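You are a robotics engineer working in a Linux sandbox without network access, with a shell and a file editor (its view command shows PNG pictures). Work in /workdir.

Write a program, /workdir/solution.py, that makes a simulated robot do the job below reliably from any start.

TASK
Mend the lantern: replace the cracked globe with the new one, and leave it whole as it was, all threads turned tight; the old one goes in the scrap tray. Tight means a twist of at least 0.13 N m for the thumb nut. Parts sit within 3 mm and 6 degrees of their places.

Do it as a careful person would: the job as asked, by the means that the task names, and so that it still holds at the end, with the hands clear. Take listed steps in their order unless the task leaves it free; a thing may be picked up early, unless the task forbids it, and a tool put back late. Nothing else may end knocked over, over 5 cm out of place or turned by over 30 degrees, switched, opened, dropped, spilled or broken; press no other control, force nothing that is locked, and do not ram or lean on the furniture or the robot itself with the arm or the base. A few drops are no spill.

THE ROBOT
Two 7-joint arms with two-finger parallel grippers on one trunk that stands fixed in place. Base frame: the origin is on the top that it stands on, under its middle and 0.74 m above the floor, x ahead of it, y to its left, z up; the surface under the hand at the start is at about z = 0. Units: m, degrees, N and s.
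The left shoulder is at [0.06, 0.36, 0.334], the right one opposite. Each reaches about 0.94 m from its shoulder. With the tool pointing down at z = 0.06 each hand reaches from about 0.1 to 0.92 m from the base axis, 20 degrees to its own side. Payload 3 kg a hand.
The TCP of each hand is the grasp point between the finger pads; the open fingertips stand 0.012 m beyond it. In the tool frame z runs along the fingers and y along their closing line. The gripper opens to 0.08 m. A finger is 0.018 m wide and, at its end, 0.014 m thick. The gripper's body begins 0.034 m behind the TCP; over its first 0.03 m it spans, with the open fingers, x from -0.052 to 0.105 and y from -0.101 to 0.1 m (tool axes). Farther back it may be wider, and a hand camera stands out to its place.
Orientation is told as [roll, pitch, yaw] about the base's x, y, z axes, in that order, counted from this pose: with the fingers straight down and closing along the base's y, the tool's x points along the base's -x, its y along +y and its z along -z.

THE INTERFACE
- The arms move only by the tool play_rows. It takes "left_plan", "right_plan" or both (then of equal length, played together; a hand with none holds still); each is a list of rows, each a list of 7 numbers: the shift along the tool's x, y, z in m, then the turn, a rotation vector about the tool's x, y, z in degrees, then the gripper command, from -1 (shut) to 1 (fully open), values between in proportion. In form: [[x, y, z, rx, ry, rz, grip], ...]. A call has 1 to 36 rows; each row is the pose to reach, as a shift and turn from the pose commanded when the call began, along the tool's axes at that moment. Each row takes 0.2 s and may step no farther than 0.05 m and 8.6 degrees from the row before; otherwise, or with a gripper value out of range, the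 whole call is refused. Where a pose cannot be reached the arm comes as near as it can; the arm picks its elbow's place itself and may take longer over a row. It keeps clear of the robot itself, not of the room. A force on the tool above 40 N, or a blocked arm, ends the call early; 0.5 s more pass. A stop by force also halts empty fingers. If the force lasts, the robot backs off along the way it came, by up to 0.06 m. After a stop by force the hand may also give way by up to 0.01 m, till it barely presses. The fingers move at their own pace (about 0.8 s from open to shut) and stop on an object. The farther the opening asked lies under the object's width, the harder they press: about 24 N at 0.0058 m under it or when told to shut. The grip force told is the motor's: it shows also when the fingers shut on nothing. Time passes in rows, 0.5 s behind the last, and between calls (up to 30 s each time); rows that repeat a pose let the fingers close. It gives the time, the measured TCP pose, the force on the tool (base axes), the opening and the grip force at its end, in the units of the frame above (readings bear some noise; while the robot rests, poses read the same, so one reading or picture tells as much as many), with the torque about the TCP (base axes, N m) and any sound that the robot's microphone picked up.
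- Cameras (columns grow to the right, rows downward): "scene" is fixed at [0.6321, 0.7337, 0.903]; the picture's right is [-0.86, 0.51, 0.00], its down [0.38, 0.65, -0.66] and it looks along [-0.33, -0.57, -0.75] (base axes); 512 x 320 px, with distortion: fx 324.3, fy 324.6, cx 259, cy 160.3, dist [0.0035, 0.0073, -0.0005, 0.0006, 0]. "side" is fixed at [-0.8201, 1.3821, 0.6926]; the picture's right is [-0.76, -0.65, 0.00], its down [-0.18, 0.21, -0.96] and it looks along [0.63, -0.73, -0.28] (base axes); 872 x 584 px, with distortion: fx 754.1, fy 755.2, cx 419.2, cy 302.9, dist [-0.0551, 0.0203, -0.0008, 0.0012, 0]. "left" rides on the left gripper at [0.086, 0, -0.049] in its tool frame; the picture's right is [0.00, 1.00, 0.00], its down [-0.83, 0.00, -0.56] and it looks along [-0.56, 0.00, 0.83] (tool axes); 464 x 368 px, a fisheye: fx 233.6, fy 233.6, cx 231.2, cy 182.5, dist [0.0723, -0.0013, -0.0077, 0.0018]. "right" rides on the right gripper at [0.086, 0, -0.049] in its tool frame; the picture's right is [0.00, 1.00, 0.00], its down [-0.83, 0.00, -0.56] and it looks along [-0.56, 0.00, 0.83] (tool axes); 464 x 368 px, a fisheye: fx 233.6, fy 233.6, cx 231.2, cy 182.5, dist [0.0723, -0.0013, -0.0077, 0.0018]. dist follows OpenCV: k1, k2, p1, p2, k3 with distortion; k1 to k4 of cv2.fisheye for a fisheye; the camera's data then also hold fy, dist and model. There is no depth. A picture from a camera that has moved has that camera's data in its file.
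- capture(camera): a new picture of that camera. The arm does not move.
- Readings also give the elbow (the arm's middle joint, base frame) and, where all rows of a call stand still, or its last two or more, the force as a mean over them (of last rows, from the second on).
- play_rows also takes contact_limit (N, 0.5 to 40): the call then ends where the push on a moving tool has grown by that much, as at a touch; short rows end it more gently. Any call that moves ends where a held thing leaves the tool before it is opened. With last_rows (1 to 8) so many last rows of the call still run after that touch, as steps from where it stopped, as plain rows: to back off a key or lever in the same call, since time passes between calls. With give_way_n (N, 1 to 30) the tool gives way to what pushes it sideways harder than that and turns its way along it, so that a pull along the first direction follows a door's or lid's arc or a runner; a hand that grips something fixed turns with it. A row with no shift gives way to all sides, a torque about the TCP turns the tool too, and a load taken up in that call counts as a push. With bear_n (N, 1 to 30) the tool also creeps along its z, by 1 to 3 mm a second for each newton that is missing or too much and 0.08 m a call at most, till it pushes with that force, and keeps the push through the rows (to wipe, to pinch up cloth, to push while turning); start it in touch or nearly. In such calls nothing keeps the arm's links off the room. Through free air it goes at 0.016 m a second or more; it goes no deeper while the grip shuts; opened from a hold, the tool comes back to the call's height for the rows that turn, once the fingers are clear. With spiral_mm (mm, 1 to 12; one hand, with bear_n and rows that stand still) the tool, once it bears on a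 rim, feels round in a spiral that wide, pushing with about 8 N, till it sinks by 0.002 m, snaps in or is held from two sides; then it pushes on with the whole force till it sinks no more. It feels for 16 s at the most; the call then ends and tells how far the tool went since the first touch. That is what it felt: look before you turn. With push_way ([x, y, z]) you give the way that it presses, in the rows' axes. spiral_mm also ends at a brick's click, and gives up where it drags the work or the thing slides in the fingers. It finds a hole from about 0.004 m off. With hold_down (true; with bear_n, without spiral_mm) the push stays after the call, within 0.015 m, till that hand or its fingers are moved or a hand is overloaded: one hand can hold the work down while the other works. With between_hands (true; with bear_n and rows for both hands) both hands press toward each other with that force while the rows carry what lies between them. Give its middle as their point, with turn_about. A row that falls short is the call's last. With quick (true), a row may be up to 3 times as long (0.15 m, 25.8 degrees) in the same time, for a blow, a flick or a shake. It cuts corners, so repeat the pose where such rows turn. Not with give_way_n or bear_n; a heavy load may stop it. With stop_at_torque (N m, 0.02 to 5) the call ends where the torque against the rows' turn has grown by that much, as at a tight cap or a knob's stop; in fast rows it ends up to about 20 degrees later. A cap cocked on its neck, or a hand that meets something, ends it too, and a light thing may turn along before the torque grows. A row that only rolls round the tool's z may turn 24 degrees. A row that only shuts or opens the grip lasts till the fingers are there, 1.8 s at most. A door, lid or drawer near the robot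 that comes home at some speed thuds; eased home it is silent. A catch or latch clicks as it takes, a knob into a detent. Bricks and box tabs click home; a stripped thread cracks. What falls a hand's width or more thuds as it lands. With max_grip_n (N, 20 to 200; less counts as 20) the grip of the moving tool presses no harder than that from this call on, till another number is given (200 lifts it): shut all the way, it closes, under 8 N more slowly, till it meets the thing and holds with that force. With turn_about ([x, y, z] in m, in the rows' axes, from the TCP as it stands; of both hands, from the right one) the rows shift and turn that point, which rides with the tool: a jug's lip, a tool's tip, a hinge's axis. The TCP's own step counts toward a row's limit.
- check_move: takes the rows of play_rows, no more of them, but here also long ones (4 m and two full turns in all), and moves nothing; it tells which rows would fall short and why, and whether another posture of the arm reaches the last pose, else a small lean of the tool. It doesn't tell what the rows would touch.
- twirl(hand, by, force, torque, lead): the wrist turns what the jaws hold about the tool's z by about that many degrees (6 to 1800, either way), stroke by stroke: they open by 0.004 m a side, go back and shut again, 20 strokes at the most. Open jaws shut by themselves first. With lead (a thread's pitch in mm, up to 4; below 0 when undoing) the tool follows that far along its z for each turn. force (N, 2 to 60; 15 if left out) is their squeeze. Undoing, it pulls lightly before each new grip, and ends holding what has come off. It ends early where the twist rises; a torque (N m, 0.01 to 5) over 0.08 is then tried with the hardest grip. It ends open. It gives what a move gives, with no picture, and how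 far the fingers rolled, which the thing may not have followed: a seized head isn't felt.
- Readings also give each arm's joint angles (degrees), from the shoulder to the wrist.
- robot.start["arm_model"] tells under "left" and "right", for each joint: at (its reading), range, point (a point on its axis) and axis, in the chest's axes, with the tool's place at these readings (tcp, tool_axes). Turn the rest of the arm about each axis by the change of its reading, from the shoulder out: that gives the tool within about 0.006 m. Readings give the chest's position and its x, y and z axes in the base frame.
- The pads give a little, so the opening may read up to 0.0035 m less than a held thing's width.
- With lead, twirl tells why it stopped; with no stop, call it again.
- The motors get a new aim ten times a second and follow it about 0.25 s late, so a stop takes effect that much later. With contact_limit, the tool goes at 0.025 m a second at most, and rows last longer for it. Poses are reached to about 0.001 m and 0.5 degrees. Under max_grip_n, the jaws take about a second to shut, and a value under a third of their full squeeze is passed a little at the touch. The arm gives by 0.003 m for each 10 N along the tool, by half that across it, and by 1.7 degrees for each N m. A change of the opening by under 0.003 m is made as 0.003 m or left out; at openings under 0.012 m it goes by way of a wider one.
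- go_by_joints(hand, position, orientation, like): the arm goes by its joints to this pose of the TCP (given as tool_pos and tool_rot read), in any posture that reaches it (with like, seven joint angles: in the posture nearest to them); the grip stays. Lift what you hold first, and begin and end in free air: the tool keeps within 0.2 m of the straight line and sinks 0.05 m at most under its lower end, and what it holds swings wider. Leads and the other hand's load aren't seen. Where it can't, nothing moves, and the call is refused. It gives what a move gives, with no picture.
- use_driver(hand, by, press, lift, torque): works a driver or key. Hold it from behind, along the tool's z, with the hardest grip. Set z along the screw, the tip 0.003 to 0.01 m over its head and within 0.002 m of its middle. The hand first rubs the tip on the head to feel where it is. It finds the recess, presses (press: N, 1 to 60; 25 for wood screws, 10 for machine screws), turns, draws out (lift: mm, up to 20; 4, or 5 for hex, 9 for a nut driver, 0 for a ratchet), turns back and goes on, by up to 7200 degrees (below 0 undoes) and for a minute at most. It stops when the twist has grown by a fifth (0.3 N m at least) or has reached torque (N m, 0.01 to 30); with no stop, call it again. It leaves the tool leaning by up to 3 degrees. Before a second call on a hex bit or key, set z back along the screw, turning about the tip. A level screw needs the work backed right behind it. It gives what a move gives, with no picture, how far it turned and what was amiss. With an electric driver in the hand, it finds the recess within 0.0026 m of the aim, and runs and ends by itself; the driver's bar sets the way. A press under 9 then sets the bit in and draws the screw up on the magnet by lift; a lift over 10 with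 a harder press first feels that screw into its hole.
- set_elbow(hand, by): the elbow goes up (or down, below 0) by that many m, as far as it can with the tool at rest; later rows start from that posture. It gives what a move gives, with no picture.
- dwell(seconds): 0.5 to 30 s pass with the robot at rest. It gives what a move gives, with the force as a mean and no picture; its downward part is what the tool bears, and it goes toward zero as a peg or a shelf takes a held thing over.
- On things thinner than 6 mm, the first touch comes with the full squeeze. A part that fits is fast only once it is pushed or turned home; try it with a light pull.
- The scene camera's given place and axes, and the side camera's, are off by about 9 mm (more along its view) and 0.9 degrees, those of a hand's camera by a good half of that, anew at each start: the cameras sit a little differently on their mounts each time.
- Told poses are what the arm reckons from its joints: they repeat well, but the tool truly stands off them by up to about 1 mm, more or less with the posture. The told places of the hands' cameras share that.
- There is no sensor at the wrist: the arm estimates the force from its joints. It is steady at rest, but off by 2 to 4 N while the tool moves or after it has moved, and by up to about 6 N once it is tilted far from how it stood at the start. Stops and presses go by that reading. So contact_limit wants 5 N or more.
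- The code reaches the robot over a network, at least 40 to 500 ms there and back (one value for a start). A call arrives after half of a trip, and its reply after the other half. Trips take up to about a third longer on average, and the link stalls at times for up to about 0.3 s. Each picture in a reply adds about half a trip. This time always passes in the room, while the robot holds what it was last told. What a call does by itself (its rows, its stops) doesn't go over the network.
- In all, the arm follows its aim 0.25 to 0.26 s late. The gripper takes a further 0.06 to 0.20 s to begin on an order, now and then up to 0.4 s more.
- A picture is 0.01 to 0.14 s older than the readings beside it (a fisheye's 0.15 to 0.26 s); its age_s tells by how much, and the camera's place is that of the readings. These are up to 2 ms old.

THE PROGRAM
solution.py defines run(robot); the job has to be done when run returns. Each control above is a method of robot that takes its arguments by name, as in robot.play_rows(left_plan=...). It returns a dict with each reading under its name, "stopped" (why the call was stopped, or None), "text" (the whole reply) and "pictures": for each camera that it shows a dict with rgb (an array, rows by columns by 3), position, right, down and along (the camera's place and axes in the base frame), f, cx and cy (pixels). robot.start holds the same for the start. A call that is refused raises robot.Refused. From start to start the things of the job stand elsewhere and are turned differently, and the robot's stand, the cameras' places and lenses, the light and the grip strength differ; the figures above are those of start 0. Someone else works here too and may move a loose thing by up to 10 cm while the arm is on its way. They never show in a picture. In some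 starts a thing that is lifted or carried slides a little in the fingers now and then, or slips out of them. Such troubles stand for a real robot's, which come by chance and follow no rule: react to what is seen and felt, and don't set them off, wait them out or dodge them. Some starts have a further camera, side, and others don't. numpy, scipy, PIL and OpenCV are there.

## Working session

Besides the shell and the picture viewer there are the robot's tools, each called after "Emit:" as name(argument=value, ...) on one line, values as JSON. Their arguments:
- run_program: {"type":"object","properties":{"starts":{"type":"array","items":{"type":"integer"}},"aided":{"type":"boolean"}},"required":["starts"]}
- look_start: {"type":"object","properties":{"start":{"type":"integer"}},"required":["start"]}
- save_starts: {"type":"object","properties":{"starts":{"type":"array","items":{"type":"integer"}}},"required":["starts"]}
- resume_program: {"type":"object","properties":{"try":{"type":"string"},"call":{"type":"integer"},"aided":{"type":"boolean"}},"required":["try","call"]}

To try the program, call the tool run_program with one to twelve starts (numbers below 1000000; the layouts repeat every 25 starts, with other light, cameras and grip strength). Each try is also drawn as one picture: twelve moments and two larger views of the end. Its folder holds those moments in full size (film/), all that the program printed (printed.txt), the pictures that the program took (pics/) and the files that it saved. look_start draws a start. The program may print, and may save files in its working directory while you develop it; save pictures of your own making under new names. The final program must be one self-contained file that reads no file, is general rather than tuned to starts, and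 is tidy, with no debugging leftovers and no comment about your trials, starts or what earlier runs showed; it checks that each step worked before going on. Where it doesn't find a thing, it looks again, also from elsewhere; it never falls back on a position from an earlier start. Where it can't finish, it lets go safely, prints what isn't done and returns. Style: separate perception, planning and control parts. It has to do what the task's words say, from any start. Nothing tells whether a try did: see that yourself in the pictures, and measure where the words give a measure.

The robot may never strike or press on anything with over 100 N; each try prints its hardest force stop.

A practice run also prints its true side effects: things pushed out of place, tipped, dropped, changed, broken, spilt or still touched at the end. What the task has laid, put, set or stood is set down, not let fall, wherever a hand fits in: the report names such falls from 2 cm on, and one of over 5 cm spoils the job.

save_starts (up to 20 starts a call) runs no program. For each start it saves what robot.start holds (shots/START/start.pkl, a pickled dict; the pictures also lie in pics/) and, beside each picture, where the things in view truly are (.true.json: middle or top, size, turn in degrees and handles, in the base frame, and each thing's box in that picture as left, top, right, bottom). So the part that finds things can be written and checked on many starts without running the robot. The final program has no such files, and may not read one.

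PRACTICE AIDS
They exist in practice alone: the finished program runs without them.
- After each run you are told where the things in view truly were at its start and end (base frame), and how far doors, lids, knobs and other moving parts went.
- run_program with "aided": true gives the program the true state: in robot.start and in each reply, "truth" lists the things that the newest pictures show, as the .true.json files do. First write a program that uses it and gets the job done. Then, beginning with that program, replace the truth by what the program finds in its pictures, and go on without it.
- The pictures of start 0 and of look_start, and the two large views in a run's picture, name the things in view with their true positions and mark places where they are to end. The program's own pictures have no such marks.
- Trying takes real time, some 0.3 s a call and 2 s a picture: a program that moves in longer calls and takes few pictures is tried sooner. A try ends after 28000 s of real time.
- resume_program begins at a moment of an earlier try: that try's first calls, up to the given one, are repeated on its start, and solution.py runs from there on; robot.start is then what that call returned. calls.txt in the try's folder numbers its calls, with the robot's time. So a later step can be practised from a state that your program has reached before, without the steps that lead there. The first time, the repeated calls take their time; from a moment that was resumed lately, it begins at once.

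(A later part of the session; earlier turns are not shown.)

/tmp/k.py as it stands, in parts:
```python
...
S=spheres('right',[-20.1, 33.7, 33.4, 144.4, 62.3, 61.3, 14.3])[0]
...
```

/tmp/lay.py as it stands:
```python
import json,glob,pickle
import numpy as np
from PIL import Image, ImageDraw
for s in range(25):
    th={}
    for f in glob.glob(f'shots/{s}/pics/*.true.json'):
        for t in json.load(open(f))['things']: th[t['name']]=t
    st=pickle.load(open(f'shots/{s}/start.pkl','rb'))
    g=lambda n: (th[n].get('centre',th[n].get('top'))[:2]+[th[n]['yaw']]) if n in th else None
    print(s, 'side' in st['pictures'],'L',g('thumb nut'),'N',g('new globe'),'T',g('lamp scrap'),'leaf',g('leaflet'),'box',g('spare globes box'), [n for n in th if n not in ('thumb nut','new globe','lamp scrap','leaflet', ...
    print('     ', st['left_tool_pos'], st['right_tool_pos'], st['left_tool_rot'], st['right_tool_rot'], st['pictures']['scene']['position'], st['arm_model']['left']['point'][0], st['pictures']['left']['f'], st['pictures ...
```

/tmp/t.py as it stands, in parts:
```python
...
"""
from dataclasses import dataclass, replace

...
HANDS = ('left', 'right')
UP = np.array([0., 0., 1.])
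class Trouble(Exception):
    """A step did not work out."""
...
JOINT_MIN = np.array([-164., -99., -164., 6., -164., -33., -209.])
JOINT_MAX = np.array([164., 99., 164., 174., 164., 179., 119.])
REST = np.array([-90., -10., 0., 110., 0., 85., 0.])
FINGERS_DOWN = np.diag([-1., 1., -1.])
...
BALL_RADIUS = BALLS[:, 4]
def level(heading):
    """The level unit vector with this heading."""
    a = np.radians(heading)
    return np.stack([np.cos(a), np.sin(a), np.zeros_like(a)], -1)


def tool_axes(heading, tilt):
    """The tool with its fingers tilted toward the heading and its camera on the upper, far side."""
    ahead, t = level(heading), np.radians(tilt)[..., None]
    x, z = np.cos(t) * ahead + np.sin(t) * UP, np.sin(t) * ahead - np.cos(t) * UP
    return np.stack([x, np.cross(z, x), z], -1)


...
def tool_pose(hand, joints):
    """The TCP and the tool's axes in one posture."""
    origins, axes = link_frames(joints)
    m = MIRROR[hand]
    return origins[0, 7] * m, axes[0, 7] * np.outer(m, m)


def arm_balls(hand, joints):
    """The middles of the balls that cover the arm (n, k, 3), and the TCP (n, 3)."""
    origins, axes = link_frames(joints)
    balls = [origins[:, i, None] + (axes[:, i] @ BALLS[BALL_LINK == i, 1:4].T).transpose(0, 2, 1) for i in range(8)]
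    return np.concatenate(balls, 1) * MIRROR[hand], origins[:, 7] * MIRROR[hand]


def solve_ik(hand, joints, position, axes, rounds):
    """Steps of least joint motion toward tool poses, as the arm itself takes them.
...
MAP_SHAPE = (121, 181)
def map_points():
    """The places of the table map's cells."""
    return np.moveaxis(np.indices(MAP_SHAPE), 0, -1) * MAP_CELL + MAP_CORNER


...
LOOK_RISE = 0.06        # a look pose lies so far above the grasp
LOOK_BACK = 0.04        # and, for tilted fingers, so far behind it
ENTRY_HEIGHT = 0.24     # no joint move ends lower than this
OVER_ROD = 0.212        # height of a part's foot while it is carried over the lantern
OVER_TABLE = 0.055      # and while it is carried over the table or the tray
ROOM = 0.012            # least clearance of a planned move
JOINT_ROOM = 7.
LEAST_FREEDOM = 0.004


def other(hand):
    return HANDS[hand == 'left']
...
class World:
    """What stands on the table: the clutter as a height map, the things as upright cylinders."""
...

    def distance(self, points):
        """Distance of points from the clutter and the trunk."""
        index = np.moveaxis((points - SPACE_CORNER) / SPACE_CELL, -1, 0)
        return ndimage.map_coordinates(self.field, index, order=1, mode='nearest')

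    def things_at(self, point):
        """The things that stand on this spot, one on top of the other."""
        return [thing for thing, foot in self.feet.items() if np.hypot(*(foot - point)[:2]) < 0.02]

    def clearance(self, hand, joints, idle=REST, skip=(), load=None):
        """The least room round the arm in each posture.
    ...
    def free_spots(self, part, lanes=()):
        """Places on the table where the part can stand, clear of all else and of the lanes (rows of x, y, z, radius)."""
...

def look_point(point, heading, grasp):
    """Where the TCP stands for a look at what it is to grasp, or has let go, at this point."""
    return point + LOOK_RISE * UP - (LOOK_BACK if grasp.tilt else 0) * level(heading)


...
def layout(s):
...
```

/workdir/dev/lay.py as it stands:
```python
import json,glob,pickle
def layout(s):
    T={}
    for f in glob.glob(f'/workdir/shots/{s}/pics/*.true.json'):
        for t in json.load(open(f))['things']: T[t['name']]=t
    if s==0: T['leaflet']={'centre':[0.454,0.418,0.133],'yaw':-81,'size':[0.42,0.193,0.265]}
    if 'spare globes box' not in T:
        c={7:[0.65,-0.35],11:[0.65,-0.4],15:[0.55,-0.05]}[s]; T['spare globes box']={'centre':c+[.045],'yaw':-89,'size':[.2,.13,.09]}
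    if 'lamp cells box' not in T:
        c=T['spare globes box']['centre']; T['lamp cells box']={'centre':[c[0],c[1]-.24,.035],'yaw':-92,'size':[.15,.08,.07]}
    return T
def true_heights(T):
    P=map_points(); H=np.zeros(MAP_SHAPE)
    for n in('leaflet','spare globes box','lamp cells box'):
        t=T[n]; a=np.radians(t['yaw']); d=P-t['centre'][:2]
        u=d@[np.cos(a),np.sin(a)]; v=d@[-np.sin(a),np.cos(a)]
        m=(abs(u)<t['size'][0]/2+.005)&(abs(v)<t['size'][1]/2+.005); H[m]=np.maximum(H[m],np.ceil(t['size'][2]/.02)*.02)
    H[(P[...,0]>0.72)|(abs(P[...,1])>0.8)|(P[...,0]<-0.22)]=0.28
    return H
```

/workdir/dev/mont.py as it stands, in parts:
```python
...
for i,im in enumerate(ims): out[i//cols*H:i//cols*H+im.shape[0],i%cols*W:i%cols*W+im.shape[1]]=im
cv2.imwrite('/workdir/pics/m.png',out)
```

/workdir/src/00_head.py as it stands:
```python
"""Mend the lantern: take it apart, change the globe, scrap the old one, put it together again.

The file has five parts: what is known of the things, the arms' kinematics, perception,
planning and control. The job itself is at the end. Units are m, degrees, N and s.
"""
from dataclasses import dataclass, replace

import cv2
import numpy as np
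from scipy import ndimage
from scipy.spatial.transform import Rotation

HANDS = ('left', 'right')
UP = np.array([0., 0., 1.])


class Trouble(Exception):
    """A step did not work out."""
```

```bash
cd /workdir/src && cat > 10_things.py <<'E'
# ---------------------------------------------------------------- the things

@dataclass(frozen=True)
class Grasp:
    tilt: float        # of the fingers from straight down
    height: float      # of the TCP over the part's foot
    short: float = 0.  # how far the TCP stays short of the part's axis


@dataclass(frozen=True, eq=False)
class Part:
    name: str
    radius: float
    height: float
    seat: float = 0.        # height of its foot in the lantern
    width: float = 0.       # between the pads
    fit: Grasp = None       # the grasp that passes it over the rod
    loose: tuple = ()       # grasps that serve away from the rod


ROD_TOP = 0.19
TRAY_FLOOR = 0.004
NUT = Part('thumb nut', 0.016, 0.020, 0.176, 0.031, Grasp(0, 0.0155), (Grasp(0, 0.0155),))
HOOD = Part('hood', 0.046, 0.036, 0.140, 0.0355, Grasp(0, 0.032), (Grasp(0, 0.032),))
GUARD = Part('guard', 0.0375, 0.097, 0.052, 0.0253, Grasp(75, 0.101, 0.002), (Grasp(0, 0.104),))
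REFLECTOR = Part('reflector', 0.029, 0.021, 0.115, 0.0215, Grasp(75, 0.023, 0.002), (Grasp(0, 0.023),))
NEW_GLOBE = Part('new globe', 0.028, 0.070, 0.052, 0.0555, Grasp(75, 0.053, 0.003),
                 (Grasp(0, 0.056), Grasp(40, 0.057, 0.002), Grasp(-25, 0.057)))
OLD_GLOBE = replace(NEW_GLOBE, name='cracked globe')
LANTERN = Part('lantern', 0.047, 0.196)
TRAY = Part('tray', 0.088, 0.035)


E
python3 - <<'E'
s=open('/workdir/src/40_planning.py').read()
a=s.index('def look_point'); 
s=s[:a]+'''def grasp_point(foot, heading, grasp):
    """Where the TCP is while it holds a part that stands here."""
    return foot + grasp.height * UP - grasp.short * level(heading)


def look_point(foot, heading, grasp):
    """Where the TCP is for a look at a part that it is to take, or has let go."""
    return grasp_point(foot, heading, grasp) + LOOK_RISE * UP - LOOK_BACK * grasp.tilt / 75 * level(heading)


def entry_point(point):
    """The point in free air above this one."""
    return point + np.maximum(ENTRY_HEIGHT - point[..., 2:], 0) * UP


class Ways:
    """Many ways for one arm to do a move, followed side by side. Those that fail drop out.

    slack scales the margins that a way has to keep.
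    """

    def __init__(self, world, hand, tilt, slack=1., **columns):
        self.world, self.hand, self.tilt, self.slack = world, hand, tilt, slack
        count = len(columns['joints'])
        self.columns = dict(room=np.ones(count), joint_room=np.full(count, 90.), freedom=np.ones(count)) | columns

    def __len__(self):
        return len(self.columns['joints'])

    def __getitem__(self, name):
        return self.columns[name]

    def take(self, index=slice(None), **columns):
        """Some of the ways, with new columns."""
        kept = {name: column[index] for name, column in self.columns.items()}
        return Ways(self.world, self.hand, self.tilt, self.slack, **kept | columns)

    def arrive(self, point, heading, rounds, **check):
        """The ways that get to these poses from where they are."""
        joints, miss, freedom = solve_ik(self.hand, self['joints'], point, tool_axes(heading, self.tilt), rounds)
        ways = self.take(joints=joints, point=point, heading=heading, freedom=np.minimum(self['freedom'], freedom),
                         joint_room=np.minimum(self['joint_room'], joint_room(joints)))
        ways = ways.take((miss < 0.002) & (ways['joint_room'] > JOINT_ROOM * self.slack)
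                         & (ways['freedom'] > LEAST_FREEDOM * self.slack))
        if len(ways):
            ways = ways.take(room=np.minimum(ways['room'], self.world.clearance(self.hand, ways['joints'], **check)))
        return ways.take(ways['room'] > ROOM * self.slack)

    def follow(self, point, turn=0., **check):
        """The ways that get along a straight line to these points while they turn about the upright."""
        ways = self.take(shift=point - self['point'], spin=turn + np.zeros(len(self)))
        steps = int(max(np.linalg.norm(ways['shift'], axis=1).max(initial=0) / 0.035,
                        np.abs(ways['spin']).max(initial=0) / 12)) + 1
        for _ in range(steps):
            if len(ways):
                ways = ways.arrive(ways['point'] + ways['shift'] / steps, ways['heading'] + ways['spin'] / steps, 2, **check)
        return ways

    def with_swing(self, **check):
        """The ways in which the hand has room to roll to and fro, with how far it can go each way."""
        reach = []
        for sense in (-1, 1):
            free, angle = np.ones(len(self), bool), np.zeros(len(self))
            for step in range(10, 101, 10):
                joints = self['joints'] + sense * step * np.eye(7)[6]
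                if free.any():
                    free &= (joint_room(joints) > JOINT_ROOM) & (self.world.clearance(self.hand, joints, **check) > ROOM / 2)
                angle[free] = step
            reach.append(sense * angle)
        ways = self.take(swing=np.column_stack(reach), hindrance=(200 - reach[1] + reach[0]) / 50)
        return ways.take(reach[1] - reach[0] >= LEAST_SWING * self.slack)

    def merit(self):
        return (np.minimum(self['room'], 0.035) / 0.01 + np.minimum(self['joint_room'], 25) / 12
                + np.minimum(self['freedom'], 0.02) / 0.01 - self.columns.get('hindrance', 0))

    def best(self, count, cost=0.):
        return self.take(np.argsort(cost - self.merit())[:count])


@dataclass
class Transfer:
    """How a part gets from where it is to its goal."""
    hand: str
    grasp: Grasp
    entry: np.ndarray     # the posture in which it begins
    heading: float        # of the fingers at the grasp
    lift: float           # height of the part's foot on the way
    goal: np.ndarray
    turn: float           # of the part on the way
    lanes: np.ndarray     # the room that the arm takes at both ends
    merit: float


class Planner:
    def __init__(self, world):
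        self.world = world
        self.random = np.random.default_rng(0)

    def postures(self, hand, points, headings, tilt, tries, **check):
        """Postures that put the tool at one of the points, with the heading that belongs to it."""
        points, headings = np.repeat(points, tries, 0), np.repeat(headings, tries).astype(float)
        seeds = self.random.uniform([-120, -60, -120, 60, -140, 20, -170], [120, 80, 120, 165, 140, 150, 80],
                                    (len(headings), 7))
        ways = Ways(self.world, hand, tilt, joints=seeds).arrive(points, headings, 25, **check)
        return ways.take(np.unique(np.round(ways['joints'] / 12), axis=0, return_index=True)[1])

    def pick_ways(self, hand, part, grasp):
        """Ways to come down on the part and take hold of it."""
        foot = self.world.feet[part]
        there = self.world.things_at(foot)
        headings = np.arange(0., 360., 7.5 if grasp.tilt > 45 else 15)
        ways = self.postures(hand, grasp_point(foot, headings, grasp), headings, grasp.tilt, 40, skip=there)
        if part is NUT and LANTERN in there:
            ways = ways.with_swing(skip=there)
        ways = ways.take(held=ways['joints'], first=ways['heading'])
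        ways = ways.follow(look_point(foot, ways['heading'], grasp), skip=there)
        ways = ways.follow(entry_point(ways['point']), skip=there)
        return ways.take(entry=ways['joints'], joints=ways['held'], point=grasp_point(foot, ways['heading'], grasp))

    def carry_ways(self, ways, part, grasp, goals, turns, count):
        """Ways on from a hold of the part: up, across to one of the goals, down and away."""
        foot = self.world.feet[part]
        there, beneath = self.world.things_at(foot), self.world.things_at(goals[0])
        carried = [thing for thing in there if self.world.feet[thing][2] >= foot[2] and thing.fit]
        lifts = np.array([OVER_ROD] if LANTERN in there + beneath else [OVER_TABLE, OVER_ROD])
        which, goal, turn, lift = np.indices((len(ways), len(goals), len(turns), len(lifts))).reshape(4, -1)
        effort = np.linalg.norm(goals[goal, :2] - foot[:2], axis=1) / 0.12 + np.abs(turns[turn]) / 120 + lift / 2
        chosen = np.argsort(effort + 1.5 * np.log(self.random.exponential(size=len(effort))))[:count]
        ways = ways.take(which[chosen], goal=goals[goal[chosen]], turn=turns[turn[chosen]],
                         lift=lifts[lift[chosen]], effort=effort[chosen])
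        load, at_goal = (part, grasp), beneath + carried
        ways = ways.follow(ways['point'] + (ways['lift'][:, None] - foot[2]) * UP, skip=there, load=load)
        over_goal = ways['goal'] + (ways['lift'] - ways['goal'][:, 2])[:, None] * UP
        ways = ways.follow(grasp_point(over_goal, ways['heading'] + ways['turn'], grasp), ways['turn'],
                           skip=carried, load=load)
        ways = ways.follow(grasp_point(ways['goal'], ways['heading'], grasp), skip=at_goal, load=load)
        if part is NUT and LANTERN in beneath:
            ways = ways.with_swing(skip=at_goal)
        ways = ways.take(placed=ways['joints'])
        ways = ways.follow(look_point(ways['goal'], ways['heading'], grasp), skip=at_goal)
        return ways.follow(entry_point(ways['point']), skip=at_goal)

    def all_ways(self, part, grasps, goals, turns=ANY_TURN):
        """For each grasp and hand that can take the part to one of the goals, the ways to do so."""
        for grasp in grasps if len(goals) else ():
            for hand in HANDS:
                ways = self.pick_ways(hand, part, grasp)
                if len(ways):
                    ways = self.carry_ways(ways.best(80), part, grasp, np.array(goals), np.array(turns, float), 1500)
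                if len(ways):
                    yield grasp, ways

    def transfer(self, part, grasps, goals, postures, turns=ANY_TURN):
        """The best way to take the part to one of the goals, or None. postures tells how the arms stand now."""
        plans = []
        for grasp, ways in self.all_ways(part, grasps, goals, turns):
            cost = ways['effort'] + np.abs(ways['entry'] - postures[ways.hand]).max(1) / 150
            way = {name: column[0] for name, column in ways.best(1, cost).columns.items()}
            balls = arm_balls(ways.hand, np.array([way['held'], way['placed']]))[0]
            lanes = np.concatenate([balls, np.tile(BALL_RADIUS[:, None], (2, 1, 1))], 2).reshape(-1, 4)
            plans.append(Transfer(ways.hand, grasp, way['entry'], way['first'], way['lift'], way['goal'], way['turn'],
                                  lanes, (ways.merit() - cost).max() - abs(grasp.tilt) / 40))
        return max(plans, key=lambda plan: plan.merit, default=None)

    def spots_in_reach(self, part, grasps, goal, spots):
        """Those of the spots from which the part could be taken to the goal."""
        planner = Planner(self.world.changed({part: goal}))
        found = [ways['goal'][ways.merit() > ways.merit().max() - 2] for _, ways in planner.all_ways(part, grasps, spots)]
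        return np.unique(np.concatenate(found), axis=0) if found else spots[:0]

    def share_out_table(self, postures):
        """A spot for each part, such that none is in the way when another goes on or off the lantern.

        The new globe keeps its place if it can.
        """
        lantern, place = self.world.feet[LANTERN], self.world.feet[NEW_GLOBE]
        for attempt in range(6):
            planner, lanes, spots = Planner(self.world.changed({part: None for part in self.world.feet if part.fit})), [], {}
            planner.random = self.random
            for part in (NEW_GLOBE, OLD_GLOBE, GUARD, HOOD, NUT):
                planner.world.feet[part] = lantern + part.seat * UP
                free = planner.world.free_spots(part, lanes)
                choices = [free]
                if part is NEW_GLOBE:
                    choices = [place[None]] if attempt < 2 else [self.spots_from(part, part.loose, free)]
                if part is OLD_GLOBE:
                    tray = planner.world.feet[TRAY] + TRAY_FLOOR * UP
                    choices.insert(0, planner.spots_in_reach(part, part.loose, tray, free))
                plan = next(filter(None, (planner.transfer(part, [part.fit], goals, postures) for goals in choices)), None)
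                if plan is None:
                    break
                spots[part] = planner.world.feet[part] = plan.goal
                lanes += list(plan.lanes)
            else:
                return spots
        return {}

    def spots_from(self, part, grasps, spots):
        return self.spots_in_reach(part, grasps, self.world.feet[part], spots)

    def route(self, hand, start, goal, **check):
        """Postures that lead from start to goal, straight in the joints from each to the next; or None."""
        ends = np.array([start, goal])
        margin = min(0.03, 0.8 * self.world.clearance(hand, ends, **check).min())
        floor = min(LANTERN.height, arm_balls(hand, ends)[0][:, 9:, 2].min() - 0.02)

        def clear(a, b):
            a, b = np.broadcast_arrays(a, b)
            good = np.ones(len(a), bool)
            for share in self.random.permutation(np.linspace(0, 1, int(np.abs(a - b).max(initial=0) / 3) + 2)):
                if good.any():
                    joints = (a + share * (b - a))[good]
                    good[good] = ((self.world.clearance(hand, joints, **check) > margin)
                                  & (arm_balls(hand, joints)[0][:, 9:, 2].min(1) > floor))
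            return good

        if clear(ends[:1], goal)[0]:
            return [goal]
        for spread in (15, 30, 45, 60, 60, 90, 90):
            vias = start + self.random.uniform(0, 1, (200, 1)) * (goal - start) + self.random.normal(0, spread, (200, 7))
            vias = np.clip(vias, JOINT_MIN + 15, JOINT_MAX - 15)
            tcp = arm_balls(hand, vias)[1]
            vias = vias[(tcp[:, 2] < 0.8) & (tcp[:, 0] > -0.1)]
            first, second = vias[clear(start, vias)], vias[clear(vias, goal)]
            pairs = np.array([(a, b) for a in first for b in second]).reshape(-1, 2, 7)
            length = np.linalg.norm(np.diff(pairs, axis=1, prepend=ends[None, :1].repeat(len(pairs), 0),
                                            append=ends[None, 1:].repeat(len(pairs), 0)), axis=2).sum(1)
            pairs = pairs[np.argsort(length)[:150]]
            for a, b in pairs[clear(pairs[:, 0], pairs[:, 1])][:1]:
                return [a, b, goal]
        return None


'''
s=s.replace("LEAST_FREEDOM = 0.004\n","LEAST_FREEDOM = 0.004\nLEAST_SWING = 50.       # of the hand over the nut\nANY_TURN = np.arange(-180., 181., 15)\n")
s=s.replace('''    def distance(self, points):''','''    def changed(self, feet):
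        """The same world with these things elsewhere, or gone (None)."""
        world = copy(self)
        world.feet = {thing: foot for thing, foot in (self.feet | feet).items() if foot is not None}
        return world

    def distance(self, points):''')
open('/workdir/src/40_planning.py','w').write(s)
h=open('/workdir/src/00_head.py').read().replace("from dataclasses","import time\nfrom copy import copy\nfrom dataclasses")
open('/workdir/src/00_head.py','w').write(h)
E
cat > 50_control.py <<'E'
# ---------------------------------------------------------------- control

class Arm:
    """One arm of the robot: its readings, and moves in the base frame."""

    def __init__(self, robot, hand):
        self.robot, self.hand = robot, hand
        self.grip = 1.
        self.read(robot.start)
        self.aim = self.point, self.axes

    def read(self, reply):
        self.point = np.array(reply[self.hand + '_tool_pos'])
        self.axes = Rotation.from_euler('xyz', reply[self.hand + '_tool_rot'], degrees=True).as_matrix() @ FINGERS_DOWN
        self.joints = np.array(reply[self.hand + '_joint angles'])
        self.force = np.array(reply[self.hand + '_contact_force'])
        self.torque = np.array(reply[self.hand + '_torque'])
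        self.opening = reply[self.hand + '_opening']
        self.stopped = reply.get('stopped')

    def call(self, control, aim=None, **arguments):
        """Use one of the robot's controls. aim is the pose that it should end at, if that is known."""
        try:
            reply = getattr(self.robot, control)(**arguments)
        except self.robot.Refused as refusal:
            raise Trouble(f'{control} was refused: {refusal}') from None
        self.read(reply)
        arrived = aim and not self.stopped and np.linalg.norm(aim[0] - self.point) < 0.006
        self.aim = aim if arrived else (self.point, self.axes)
        return reply

    def play(self, poses, **options):
        """Go through these poses, one a row. Tells whether all were played."""
        for first in range(0, len(poses), 36):
            (origin, axes), some = self.aim, poses[first:first + 36]
            rows = [[*(axes.T @ (point - origin)), *Rotation.from_matrix(axes.T @ turned).as_rotvec(degrees=True), self.grip]
                    for point, turned in some]
            self.call('play_rows', some[-1], **{self.hand + '_plan': np.round(rows, 6).tolist()}, **options)
            if self.stopped:
                return False
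        return True

    def line(self, point, turn=(0, 0, 0), step=0.03):
        """Poses along a straight line to the point, while the tool turns by a rotation vector."""
        origin, axes = self.aim
        count = int(max(np.linalg.norm(point - origin) / step, np.linalg.norm(turn) / 8)) + 1
        return [(origin + share * (point - origin), Rotation.from_rotvec(share * np.array(turn), degrees=True).as_matrix() @ axes)
                for share in np.arange(1, count + 1) / count]

    def move(self, point, turn=(0, 0, 0), step=0.03):
        """Move through free air."""
        if not self.play(self.line(point, turn, step)) or np.linalg.norm(self.point - point) > 0.006:
            raise Trouble(f'the {self.hand} hand did not get there: {self.stopped}')

    def feel(self, point, step, limit):
        """Move slowly till a touch. Tells whether the point was reached."""
        return self.play(self.line(point, step=step), contact_limit=limit)

    def settle(self, point):
        """Take out what the joints' friction leaves between the aim and the tool."""
        for _ in range(2):
            if np.linalg.norm(point - self.point) > 0.0005:
                self.play(self.line(self.aim[0] + point - self.point))

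    def set_grip(self, opening):
        self.grip = float(np.clip(opening / 0.04 - 1, -1, 1))
        self.play([self.aim])

    def go(self, postures):
        """Go through these postures by the joints, in steps so short that the arm keeps to the straight way."""
        for start, goal in zip([self.joints] + postures, postures):
            count = int(np.ceil(np.abs(goal - start).max() / 40 - 0.02))
            for share in np.arange(1, count + 1) / max(count, 1):
                joints = start + share * (goal - start)
                point, axes = tool_pose(self.hand, joints)
                angles = Rotation.from_matrix(axes @ FINGERS_DOWN).as_euler('xyz', degrees=True)
                self.call('go_by_joints', (point, axes), hand=self.hand, position=point.tolist(),
                          orientation=angles.tolist(), like=joints.tolist())
                if self.stopped or np.abs(self.joints - joints).max() > 15:
                    raise Trouble(f'the {self.hand} arm did not get to its posture: {self.stopped}')

    def capture(self):
        """A picture from the hand's camera, taken once the arm is at rest."""
        time.sleep(0.3)
        return self.robot.capture(camera=self.hand)['pictures'][self.hand]


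E
cd /workdir; cat > dev/lay2.py <<'E'
def true_heights(T):
    P=map_points(); H=np.zeros(MAP_SHAPE)
    for n in('leaflet','spare globes box','lamp cells box'):
        t=T[n]; a=np.radians(t['yaw']); d=P-t['centre'][:2]
        u=d@[np.cos(a),np.sin(a)]; v=d@[-np.sin(a),np.cos(a)]
        m=(abs(u)<t['size'][0]/2+.005)&(abs(v)<t['size'][1]/2+.005); h=np.full(MAP_SHAPE,t['size'][2])
        if n=='leaflet': h=np.clip((v+.11)*2.2,0.02,.265)
        H[m]=np.maximum(H[m],np.ceil(h[m]/.02)*.02)
    H[(P[...,0]>0.72)|(abs(P[...,1])>0.8)|(P[...,0]<-0.22)]=0.28
    return H
E
cat > dev/feas.py <<'E'
import time,sys
def show(tag,p,t):
    if p is None: print('   ',tag,'NONE',round(time.time()-t,1)); return
    print('   ',tag,p.hand,'tilt',p.grasp.tilt,'hd',p.heading,'turn',p.turn,'goal',p.goal.round(2),'lift',p.lift,'merit',round(p.merit,1),p.entry.round(),round(time.time()-t,1))
for s in map(int,sys.argv[1:]):
    T=layout(s); W=World(true_heights(T)); P=Planner(W)
    L=np.array(T['thumb nut']['centre'][:2]+[0.]) if 'thumb nut' in T else np.array(T['lantern base']['centre'][:2]+[0.])
    W.feet[LANTERN]=L; W.feet[NEW_GLOBE]=np.array(T['new globe']['centre'][:2]+[0.]); W.feet[TRAY]=np.array(T['lamp scrap']['top'][:2]+[0.])
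    rest={h:REST for h in HANDS}
    t=time.time(); S=P.share_out_table(rest)
    print(s,L[:2],W.feet[NEW_GLOBE][:2],W.feet[TRAY][:2],round(time.time()-t),'|',' '.join(f'{k.name[:5]} {v[:2].round(2)}' for k,v in S.items()),'STAGED' if S and np.abs(S[NEW_GLOBE]-W.feet[NEW_GLOBE]).max()>0 else '')
    if S:
        W.feet[OLD_GLOBE]=S[OLD_GLOBE]; del W.feet[NEW_GLOBE]
        for p in (GUARD,HOOD,NUT): W.feet[p]=S[p]
        t=time.time(); q=P.transfer(OLD_GLOBE,OLD_GLOBE.loose,[W.feet[TRAY]+TRAY_FLOOR*UP],rest); show('tray',q,t)
E
cat src/*.py dev/lay.py dev/lay2.py dev/feas.py > /tmp/t.py; export OMP_NUM_THREADS=1 OPENBLAS_NUM_THREADS=1; (python3 /tmp/t.py $(seq 0 12) > /tmp/a.txt 2>&1 &  python3 /tmp/t.py $(seq 13 24) > /tmp/b.txt 2>&1; wait); cat /tmp/a.txt /tmp/b.txt
```

```text
0 [ 0.189 -0.037] [0.224 0.122] [ 0.339 -0.261] 12 | new g [0.22 0.12] crack [ 0.24 -0.45] guard [0.06 0.12] hood [ 0.39 -0.06] thumb [0.48 0.03] 
    tray right tilt 40 hd 150.0 turn 0.0 goal [ 0.34 -0.26  0.  ] lift 0.055 merit 3.4 [-98. -59.  69. 153.  32. 103. -40.] 1.0
1 [0.217 0.093] [ 0.098 -0.007] [ 0.314 -0.241] 4 |  
2 [ 0.341 -0.223] [ 0.132 -0.17 ] [ 0.312 -0.461] 10 | new g [ 0.13 -0.17] crack [0.36 0.09] guard [ 0.42 -0.33] hood [ 0.36 -0.09] thumb [0.18 0.03] 
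    tray right tilt 40 hd 0.0 turn -150.0 goal [ 0.31 -0.46  0.  ] lift 0.212 merit -0.7 [-19.  37.  93. 135. -87.  73. -59.] 3.0
3 [0.189 0.166] [0.184 0.037] [ 0.143 -0.161] 17 | new g [0.27 0.06] crack [ 0.27 -0.39] guard [ 0.27 -0.27] hood [ 0.39 -0.24] thumb [ 0.57 -0.51] STAGED
    tray right tilt 40 hd 150.0 turn 90.0 goal [ 0.14 -0.16  0.  ] lift 0.212 merit 1.2 [-11. -22.  -6. 155.   7.  86.  11.] 0.6
4 [ 0.152 -0.017] [0.158 0.135] [ 0.16  -0.189] 10 | new g [0.16 0.14] crack [ 0.36 -0.03] guard [ 0.27 -0.33] hood [ 0.42 -0.36] thumb [0.3  0.06] 
    tray left tilt 0 hd 60.0 turn 0.0 goal [ 0.16 -0.19  0.  ] lift 0.212 merit 3.3 [ 20.  -3.  33. 136.   2.  46. -69.] 3.9
5 [0.286 0.319] [0.224 0.132] [ 0.194 -0.158] 10 | new g [0.22 0.13] crack [0.48 0.12] guard [0.18 0.51] hood [ 0.45 -0.15] thumb [0.36 0.21] 
    tray left tilt 0 hd 30.0 turn 0.0 goal [ 0.19 -0.16  0.  ] lift 0.055 merit 2.3 [-62.  42.  97. 134. -49.  63. -86.] 3.8
6 [0.259 0.142] [0.084 0.205] [ 0.194 -0.16 ] 15 | new g [0.36 0.03] crack [ 0.33 -0.27] guard [0.15 0.  ] hood [0.42 0.15] thumb [0.09 0.18] STAGED
    tray left tilt 0 hd 135.0 turn 0.0 goal [ 0.19 -0.16  0.  ] lift 0.055 merit 5.4 [ 15.  60.  77.  88. -59.  80.  51.] 4.2
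7 [ 0.16  -0.227] [ 0.281 -0.263] [ 0.285 -0.449] 8 | new g [ 0.28 -0.26] crack [ 0.21 -0.03] guard [ 0.45 -0.36] hood [0.42 0.45] thumb [ 0.39 -0.06] 
    tray right tilt 40 hd 195.0 turn 0.0 goal [ 0.28 -0.45  0.  ] lift 0.212 merit 1.1 [-12.  -5.  63. 135.  26.  83.  23.] 3.4
8 [0.022 0.21 ] [0.184 0.235] [0.175 0.032] 68 |  
9 [0.077 0.15 ] [0.191 0.014] [ 0.184 -0.205] 6 | new g [0.19 0.01] crack [ 0.3  -0.36] guard [ 0.24 -0.54] hood [ 0.39 -0.21] thumb [ 0.6  -0.45] 
    tray left tilt -25 hd 30.0 turn 0.0 goal [ 0.18 -0.2   0.  ] lift 0.055 merit 4.5 [ 37.  51.  44.  72.  -9.  63. -79.] 1.9
10 [0.181 0.099] [ 0.131 -0.081] [ 0.218 -0.263] 16 | new g [0.3  0.06] crack [0.33 0.18] guard [ 0.12 -0.09] hood [0.36 0.33] thumb [ 0.42 -0.12] STAGED
    tray left tilt -25 hd 345.0 turn 30.0 goal [ 0.22 -0.26  0.  ] lift 0.055 merit 2.1 [ -70.   60.  105.  143.  -39.   88. -125.] 3.7
11 [ 0.324 -0.244] [ 0.183 -0.146] [ 0.246 -0.45 ] 7 | new g [ 0.18 -0.15] crack [ 0.42 -0.42] guard [ 0.3  -0.63] hood [0.36 0.  ] thumb [0.33 0.15] 
    tray right tilt 40 hd 180.0 turn 0.0 goal [ 0.25 -0.45  0.  ] lift 0.055 merit 3.4 [-34.   5.  28. 126.  -6.  89.  -3.] 2.0
12 [0.108 0.139] [ 0.173 -0.004] [ 0.16  -0.164] 9 | new g [ 0.17 -0.  ] crack [ 0.36 -0.12] guard [0.24 0.36] hood [0.3  0.18] thumb [0.39 0.12] 
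    tray left tilt 0 hd 30.0 turn 0.0 goal [ 0.16 -0.16  0.  ] lift 0.055 merit 5.4 [-13.  35.  78. 119. -40.  60. -65.] 4.4
13 [0.126 0.087] [0.211 0.202] [ 0.17  -0.106] 15 | new g [0.27 0.12] crack [ 0.24 -0.27] guard [ 0.3  -0.51] hood [ 0.51 -0.45] thumb [ 0.39 -0.12] STAGED
    tray left tilt -25 hd 15.0 turn 0.0 goal [ 0.17 -0.11  0.  ] lift 0.055 merit 4.8 [ 15.  47.  65.  98. -19.  61. -84.] 3.0
14 [0.125 0.146] [ 0.141 -0.032] [ 0.255 -0.236] 9 | new g [ 0.14 -0.03] crack [0.45 0.09] guard [ 0.09 -0.18] hood [ 0.42 -0.18] thumb [0.24 0.18] 
    tray left tilt 40 hd 120.0 turn 15.0 goal [ 0.26 -0.24  0.  ] lift 0.055 merit 1.4 [ -9.  35.  59. 102. -32. 103.   2.] 2.6
15 [0.048 0.188] [0.225 0.073] [ 0.13  -0.183] 15 | new g [0.22 0.07] crack [ 0.3  -0.27] guard [0.24 0.3 ] hood [ 0.6  -0.48] thumb [0.24 0.18] 
    tray left tilt 0 hd 75.0 turn 0.0 goal [ 0.13 -0.18  0.  ] lift 0.055 merit 5.3 [ 16.  57.  75.  91. -56.  77.  -6.] 3.1
16 [ 0.131 -0.122] [ 0.358 -0.354] [ 0.143 -0.551] 27 | new g [ 0.27 -0.15] crack [ 0.27 -0.33] guard [0.12 0.09] hood [0.3  0.03] thumb [ 0.51 -0.21] STAGED
    tray right tilt 40 hd 135.0 turn 0.0 goal [ 0.14 -0.55  0.  ] lift 0.055 merit 2.8 [-87. -75.  68. 155.  50. 123. -22.] 1.6
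17 [0.189 0.094] [0.217 0.228] [ 0.16  -0.065] 13 | new g [0.22 0.23] crack [ 0.33 -0.06] guard [ 0.21 -0.24] hood [0.39 0.06] thumb [0.45 0.21] 
    tray left tilt -25 hd 315.0 turn 0.0 goal [ 0.16 -0.06  0.  ] lift 0.055 merit 4.5 [  -5.   33.   69.  110.  -22.   83. -151.] 5.0
18 [0.17  0.199] [0.029 0.105] [ 0.142 -0.061] 3 |  
19 [0.096 0.194] [0.201 0.206] [ 0.108 -0.139] 9 | new g [0.2  0.21] crack [0.21 0.  ] guard [ 0.3  -0.12] hood [0.45 0.21] thumb [0.57 0.18] 
    tray left tilt 0 hd 0.0 turn 0.0 goal [ 0.11 -0.14  0.  ] lift 0.055 merit 5.0 [-39.  60. 109. 149. -58.  73. -69.] 3.7
20 [ 0.302 -0.279] [ 0.118 -0.146] [ 0.142 -0.536] 8 | new g [ 0.12 -0.15] crack [ 0.36 -0.39] guard [ 0.3 -0.6] hood [ 0.36 -0.15] thumb [ 0.45 -0.21] 
    tray right tilt 40 hd 165.0 turn -30.0 goal [ 0.14 -0.54  0.  ] lift 0.055 merit 2.2 [-99. -61.  81. 134.  38. 108. -38.] 1.4
21 [ 0.109 -0.186] [ 0.242 -0.384] [ 0.26  -0.557] 8 | new g [ 0.24 -0.38] crack [ 0.33 -0.18] guard [0.09 0.12] hood [0.36 0.06] thumb [ 0.18 -0.06] 
    tray right tilt 40 hd 150.0 turn 0.0 goal [ 0.26 -0.56  0.  ] lift 0.055 merit 2.4 [-62. -42.  72. 143.  51. 101.   7.] 3.4
22 [0.239 0.215] [0.077 0.229] [ 0.168 -0.078] 3 |  
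23 [ 0.15 -0.11] [0.292 0.059] [ 0.304 -0.312] 10 | new g [0.29 0.06] crack [ 0.39 -0.15] guard [0.09 0.12] hood [ 0.48 -0.24] thumb [ 0.27 -0.15] 
    tray left tilt 0 hd 0.0 turn 0.0 goal [ 0.3  -0.31  0.  ] lift 0.055 merit 5.4 [   1.   30.   62.  110.  -32.   59. -102.] 4.5
24 [0.259 0.197] [0.102 0.216] [0.171 0.008] 13 | new g [ 0.33 -0.03] crack [ 0.18 -0.18] guard [0.27 0.45] hood [0.09 0.18] thumb [0.36 0.09] STAGED
    tray left tilt 0 hd 30.0 turn 0.0 goal [0.17 0.01 0.  ] lift 0.055 merit 4.9 [  2.  70.  96. 118. -70.  85. -30.] 3.0
```

```bash
cd /workdir; cat > dev/devlib.py <<'E'
import pickle
def save(name,pic,**more):
    cv2.imwrite(name+'.png',pic['rgb'][:,:,::-1])
    pickle.dump(dict(pic={k:v for k,v in pic.items() if k!='rgb'},**more),open(name+'.pkl','wb'))
class Spy:
    """robot proxy that keeps the truth and saves pictures"""
    def __init__(s,robot):
        s.r=robot; s.Refused=robot.Refused; s.start=robot.start; s.truth={}; s.seen=set(); s.n=0; s.tag=''; s.last=robot.start; s.meta={}; s.note(robot.start)
    def note(s,rep):
        t=rep.get('truth')
        if t:
            t=t['things'] if isinstance(t,dict) else t
            s.seen={x['name'] for x in t}
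            for x in t: s.truth[x['name']]=x
    def __getattr__(s,name):
        def f(**kw):
            rep=getattr(s.r,name)(**kw); s.note(rep)
            if name=='capture':
                c=kw['camera']; s.n+=1; s.file=f'p{s.n:03d}_{c[0]}_{s.tag}'
                save(s.file,rep['pictures'][c],truth=dict(s.truth),seen=s.seen,hand=c,meta=dict(s.meta),read={k:v for k,v in s.last.items() if k not in('pictures','truth','text','arm_model')})
            elif name!='check_move': s.last=rep
            return rep
        return f
E
cat > dev/s1.py <<'E'
VIEWS=[((0.62,-0.30,0.56),180.),((0.36,-0.50,0.56),180.),((0.30,-0.12,0.56),150.),((0.22,0.05,0.56),60.)]
CAMERA=np.array([0.086,0,-0.049])
def blind_world():
    P=map_points(); H=np.full(MAP_SHAPE,0.28)
    for h in HANDS: H[np.linalg.norm(P-(ARM_FOOT*MIRROR[h])[:2],axis=-1)<0.19]=0
    return World(H)
def run(robot):
    robot=Spy(robot)
    arms={h:Arm(robot,h) for h in HANDS}
    W=blind_world(); P=Planner(W)
    for h in HANDS:
        a=arms[h]; a.move(np.array([*a.point[:2],0.48]))
    a=arms['left']; r=P.route('left',a.joints,REST,idle=arms['right'].joints); print('route',len(r)); a.go(r)
    for h in ('right','left'):
        a=arms[h]
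        for i,(c,hd) in enumerate(VIEWS):
            c=np.array(c)*MIRROR[h]; hd=hd*MIRROR[h][1]
            p=c-tool_axes(hd,34.)@CAMERA
            w=P.postures(h,[p],[hd],34.,150)
            if not len(w): print('no posture',h,i); continue
            q=w.best(1,np.abs(w['joints']-a.joints).max(1)/40)['joints'][0]
            r=P.route(h,a.joints,q); a.go(r); print(h,i,len(r),q.round(),np.abs(a.joints-q).max().round(1),robot.last['time_s'])
            robot.tag=f's{i}'; a.capture()
        a.go(P.route(h,a.joints,REST))
    robot.tag='end'; robot.capture(camera='scene')
E
cat > build.sh <<'E'
#!/bin/bash
# build.sh [dev files...] -> solution.py
cd /workdir; cat src/*.py "$@" > solution.py
E
chmod +x build.sh; ./build.sh dev/devlib.py dev/s1.py
```

```text
(no output)
```

Emit:
run_program(starts=[1,8,18,22], aided=true)

```text
start 1: the program ran to its end; ended at 60 s after 40 calls; force stops 0; side effects: none; picture: runs/020_start1/film.png
truly, at the start (base frame, m): lantern base middle [0.216, 0.091, 0.095], turned -98.0 degrees; new globe middle [0.098, -0.007, 0.035], turned -36.0 degrees; wire guard middle [0.217, 0.093, 0.101], turned -98.0 degrees; lantern hood middle [0.217, 0.093, 0.158], turned -98.0 degrees; thumb nut middle [0.217, 0.093, 0.186], turned -98.0 degrees; cracked globe middle [0.217, 0.093, 0.087], turned -98.0 degrees; lamp scrap top [0.314, -0.241, 0.004], turned -102.0 degrees; leaflet middle [0.526, 0.433, 0.133], turned -78.0 degrees; spare globes box middle [0.65, -0.1, 0.045], turned -89.0 degrees
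truly, at the end (base frame, m): lantern base middle [0.216, 0.091, 0.095], turned -98.0 degrees; new globe middle [0.098, -0.007, 0.035], turned -36.0 degrees; wire guard middle [0.217, 0.093, 0.101], turned -98.0 degrees; lantern hood middle [0.217, 0.093, 0.158], turned -98.0 degrees; thumb nut middle [0.217, 0.093, 0.186], turned -98.0 degrees; cracked globe middle [0.217, 0.093, 0.087], turned -98.0 degrees; lamp scrap top [0.314, -0.241, 0.004], turned -102.0 degrees
route 1
no posture right 0
right 1 1 [ 23. -15. -34. 109. -14. 117. -10.] 1.1 12.0
right 2 1 [ -5. -28.  21. 124.  33. 107.  44.] 0.7 15.5
right 3 1 [ 136.  -71.  -39.  146.  -65.   79. -124.] 4.2 23.8
no posture left 0
left 1 1 [-52. -15.  32. 110.  -6. 114. -24.] 0.3 37.7
left 2 1 [-50. -47.  48. 121.  46. 126.  24.] 3.8 40.9
left 3 3 [ -41.   74.  140.  146.  -67.   82. -123.] 1.8 50.2

start 8: the program ran to its end; ended at 68 s after 39 calls; force stops 0; side effects: none; picture: runs/020_start8/film.png
truly, at the start (base frame, m): lantern base middle [0.022, 0.207, 0.095], turned -79.0 degrees; new globe middle [0.184, 0.235, 0.035], turned 46.0 degrees; lantern reflector middle [0.022, 0.21, 0.126], turned -79.0 degrees; wire guard middle [0.022, 0.21, 0.101], turned -79.0 degrees; lantern hood middle [0.022, 0.21, 0.158], turned -79.0 degrees; thumb nut middle [0.022, 0.21, 0.186], turned -79.0 degrees; cracked globe middle [0.022, 0.21, 0.087], turned -79.0 degrees; lamp scrap top [0.175, 0.032, 0.004], turned -174.0 degrees; spare globes box middle [0.55, 0.0, 0.045], turned -89.0 degrees; leaflet middle [0.407, 0.547, 0.133], turned -78.0 degrees; lamp cells box middle [0.55, -0.24, 0.035], turned -92.0 degrees; scrap tray middle [0.175, 0.032, 0.018], turned -174.0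 degrees
truly, at the end (base frame, m): lantern base middle [0.022, 0.207, 0.095], turned -79.0 degrees; new globe middle [0.184, 0.235, 0.035], turned 46.0 degrees; lantern reflector middle [0.022, 0.21, 0.126], turned -79.0 degrees; wire guard middle [0.022, 0.21, 0.101], turned -79.0 degrees; lantern hood middle [0.022, 0.21, 0.158], turned -79.0 degrees; thumb nut middle [0.022, 0.21, 0.186], turned -79.0 degrees; cracked globe middle [0.022, 0.21, 0.087], turned -79.0 degrees; lamp scrap top [0.175, 0.032, 0.004], turned -174.0 degrees
route 1
no posture right 0
right 1 1 [ 34. -17. -43. 109. -16. 117.  -7.] 2.9 11.0
right 2 1 [  5. -27.  13. 125.  31. 105.  47.] 0.7 15.4
right 3 1 [ 138.  -73.  -39.  146.  -66.   81. -123.] 4.3 25.4
no posture left 0
left 1 1 [-54. -15.  33. 110.  -6. 114. -25.] 3.2 41.1
left 2 1 [-50. -47.  48. 121.  46. 126.  24.] 3.9 45.2
left 3 3 [ -41.   74.  140.  146.  -67.   82. -123.] 1.8 55.3

start 18: the program ran to its end; ended at 62 s after 39 calls; force stops 0; side effects: none; picture: runs/020_start18/film.png
truly, at the start (base frame, m): lantern base middle [0.17, 0.196, 0.095], turned -94.0 degrees; new globe middle [0.029, 0.105, 0.035], turned -114.0 degrees; lantern reflector middle [0.17, 0.199, 0.126], turned -94.0 degrees; wire guard middle [0.17, 0.199, 0.101], turned -94.0 degrees; lantern hood middle [0.17, 0.199, 0.158], turned -94.0 degrees; thumb nut middle [0.17, 0.199, 0.186], turned -94.0 degrees; cracked globe middle [0.17, 0.199, 0.087], turned -94.0 degrees; lamp scrap top [0.142, -0.061, 0.004], turned -105.0 degrees; leaflet middle [0.432, 0.428, 0.133], turned -109.0 degrees; spare globes box middle [0.55, -0.1, 0.045], turned -89.0 degrees
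truly, at the end (base frame, m): lantern base middle [0.17, 0.196, 0.095], turned -94.0 degrees; new globe middle [0.029, 0.105, 0.035], turned -114.0 degrees; lantern reflector middle [0.17, 0.199, 0.126], turned -94.0 degrees; wire guard middle [0.17, 0.199, 0.101], turned -94.0 degrees; lantern hood middle [0.17, 0.199, 0.158], turned -94.0 degrees; thumb nut middle [0.17, 0.199, 0.186], turned -94.0 degrees; cracked globe middle [0.17, 0.199, 0.087], turned -94.0 degrees; lamp scrap top [0.142, -0.061, 0.004], turned -105.0 degrees
route 1
no posture right 0
right 1 1 [ 36. -18. -44. 109. -16. 118.  -7.] 3.1 11.0
right 2 1 [ 11. -26.   8. 125.  29. 104.  49.] 0.4 15.3
right 3 1 [ 139.  -74.  -40.  146.  -67.   82. -123.] 4.5 24.0
no posture left 0
left 1 1 [-54. -15.  33. 110.  -6. 114. -25.] 3.2 39.2
left 2 1 [-50. -47.  48. 121.  46. 126.  24.] 3.7 42.8
left 3 3 [ -41.   74.  140.  146.  -67.   82. -123.] 1.8 51.6

start 22: the program ran to its end; ended at 65 s after 38 calls; force stops 0; side effects: none; picture: runs/020_start22/film.png
truly, at the start (base frame, m): lantern base middle [0.237, 0.213, 0.095], turned -145.0 degrees; new globe middle [0.077, 0.229, 0.035], turned -170.0 degrees; lantern reflector middle [0.239, 0.215, 0.126], turned -145.0 degrees; wire guard middle [0.239, 0.215, 0.101], turned -145.0 degrees; lantern hood middle [0.239, 0.215, 0.158], turned -145.0 degrees; thumb nut middle [0.239, 0.215, 0.186], turned -145.0 degrees; cracked globe middle [0.239, 0.215, 0.087], turned -145.0 degrees; lamp scrap top [0.168, -0.078, 0.004], turned -66.0 degrees; lamp cells box middle [0.6, -0.29, 0.035], turned -92.0 degrees; leaflet middle [0.587, 0.295, 0.133], turned -90.0 degrees; spare globes box middle [0.6, -0.05, 0.045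], turned -89.0 degrees
truly, at the end (base frame, m): lantern base middle [0.237, 0.213, 0.095], turned -145.0 degrees; new globe middle [0.077, 0.229, 0.035], turned -170.0 degrees; wire guard middle [0.239, 0.215, 0.101], turned -145.0 degrees; lantern hood middle [0.239, 0.215, 0.158], turned -145.0 degrees; thumb nut middle [0.239, 0.215, 0.186], turned -145.0 degrees; cracked globe middle [0.239, 0.215, 0.087], turned -145.0 degrees; lamp scrap top [0.168, -0.078, 0.004], turned -66.0 degrees
route 1
no posture right 0
right 1 1 [  9. -13. -23. 110. -13. 116. -13.] 0.3 9.8
right 2 1 [-18. -31.  30. 124.  36. 111.  40.] 2.2 13.9
right 3 1 [ 139.  -74.  -40.  146.  -67.   82. -123.] 4.5 23.6
no posture left 0
left 1 1 [-54. -15.  33. 110.  -6. 114. -25.] 1.4 38.7
left 2 1 [-50. -47.  48. 121.  46. 126.  24.] 3.9 42.5
left 3 3 [ -41.   74.  140.  146.  -67.   82. -123.] 1.5 52.6
```

```bash
cd /workdir; cat > dev/m2.py <<'E'
import sys,cv2,numpy as np,glob,os
# m2.py cols scale glob[:x0,y0,x1,y1]...
cols=int(sys.argv[1]);k=float(sys.argv[2]);ims=[]
for n in sys.argv[3:]:
    crop=None
    if ':' in n: n,c=n.split(':'); crop=list(map(int,c.split(',')))
    for f in sorted(glob.glob(n if n.endswith('.png') else n+'.png')):
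        im=cv2.imread(f)
        if crop: im=im[crop[1]:crop[3],crop[0]:crop[2]]
        im=cv2.resize(im,None,fx=k,fy=k,interpolation=cv2.INTER_CUBIC if k>1 else cv2.INTER_AREA)
        cv2.putText(im,f.split('/')[-2].replace('start','s')+'/'+os.path.basename(f)[:-4] if '/' in f else f,(3,14),0,0.45,(255,255,0),1); ims.append(im)
H=max(i.shape[0] for i in ims);W=max(i.shape[1] for i in ims)
rows=-(-len(ims)//cols);out=np.zeros((H*rows,W*cols,3),np.uint8)
for i,im in enumerate(ims): out[i//cols*H:i//cols*H+im.shape[0],i%cols*W:i%cols*W+im.shape[1]]=im
cv2.imwrite('/workdir/pics/m.png',out)
E
python3 dev/m2.py 4 1 'runs/020_start1/p00[1-6]*' 'runs/020_start18/p00[1-6]*'
```

```text
(no output)
```

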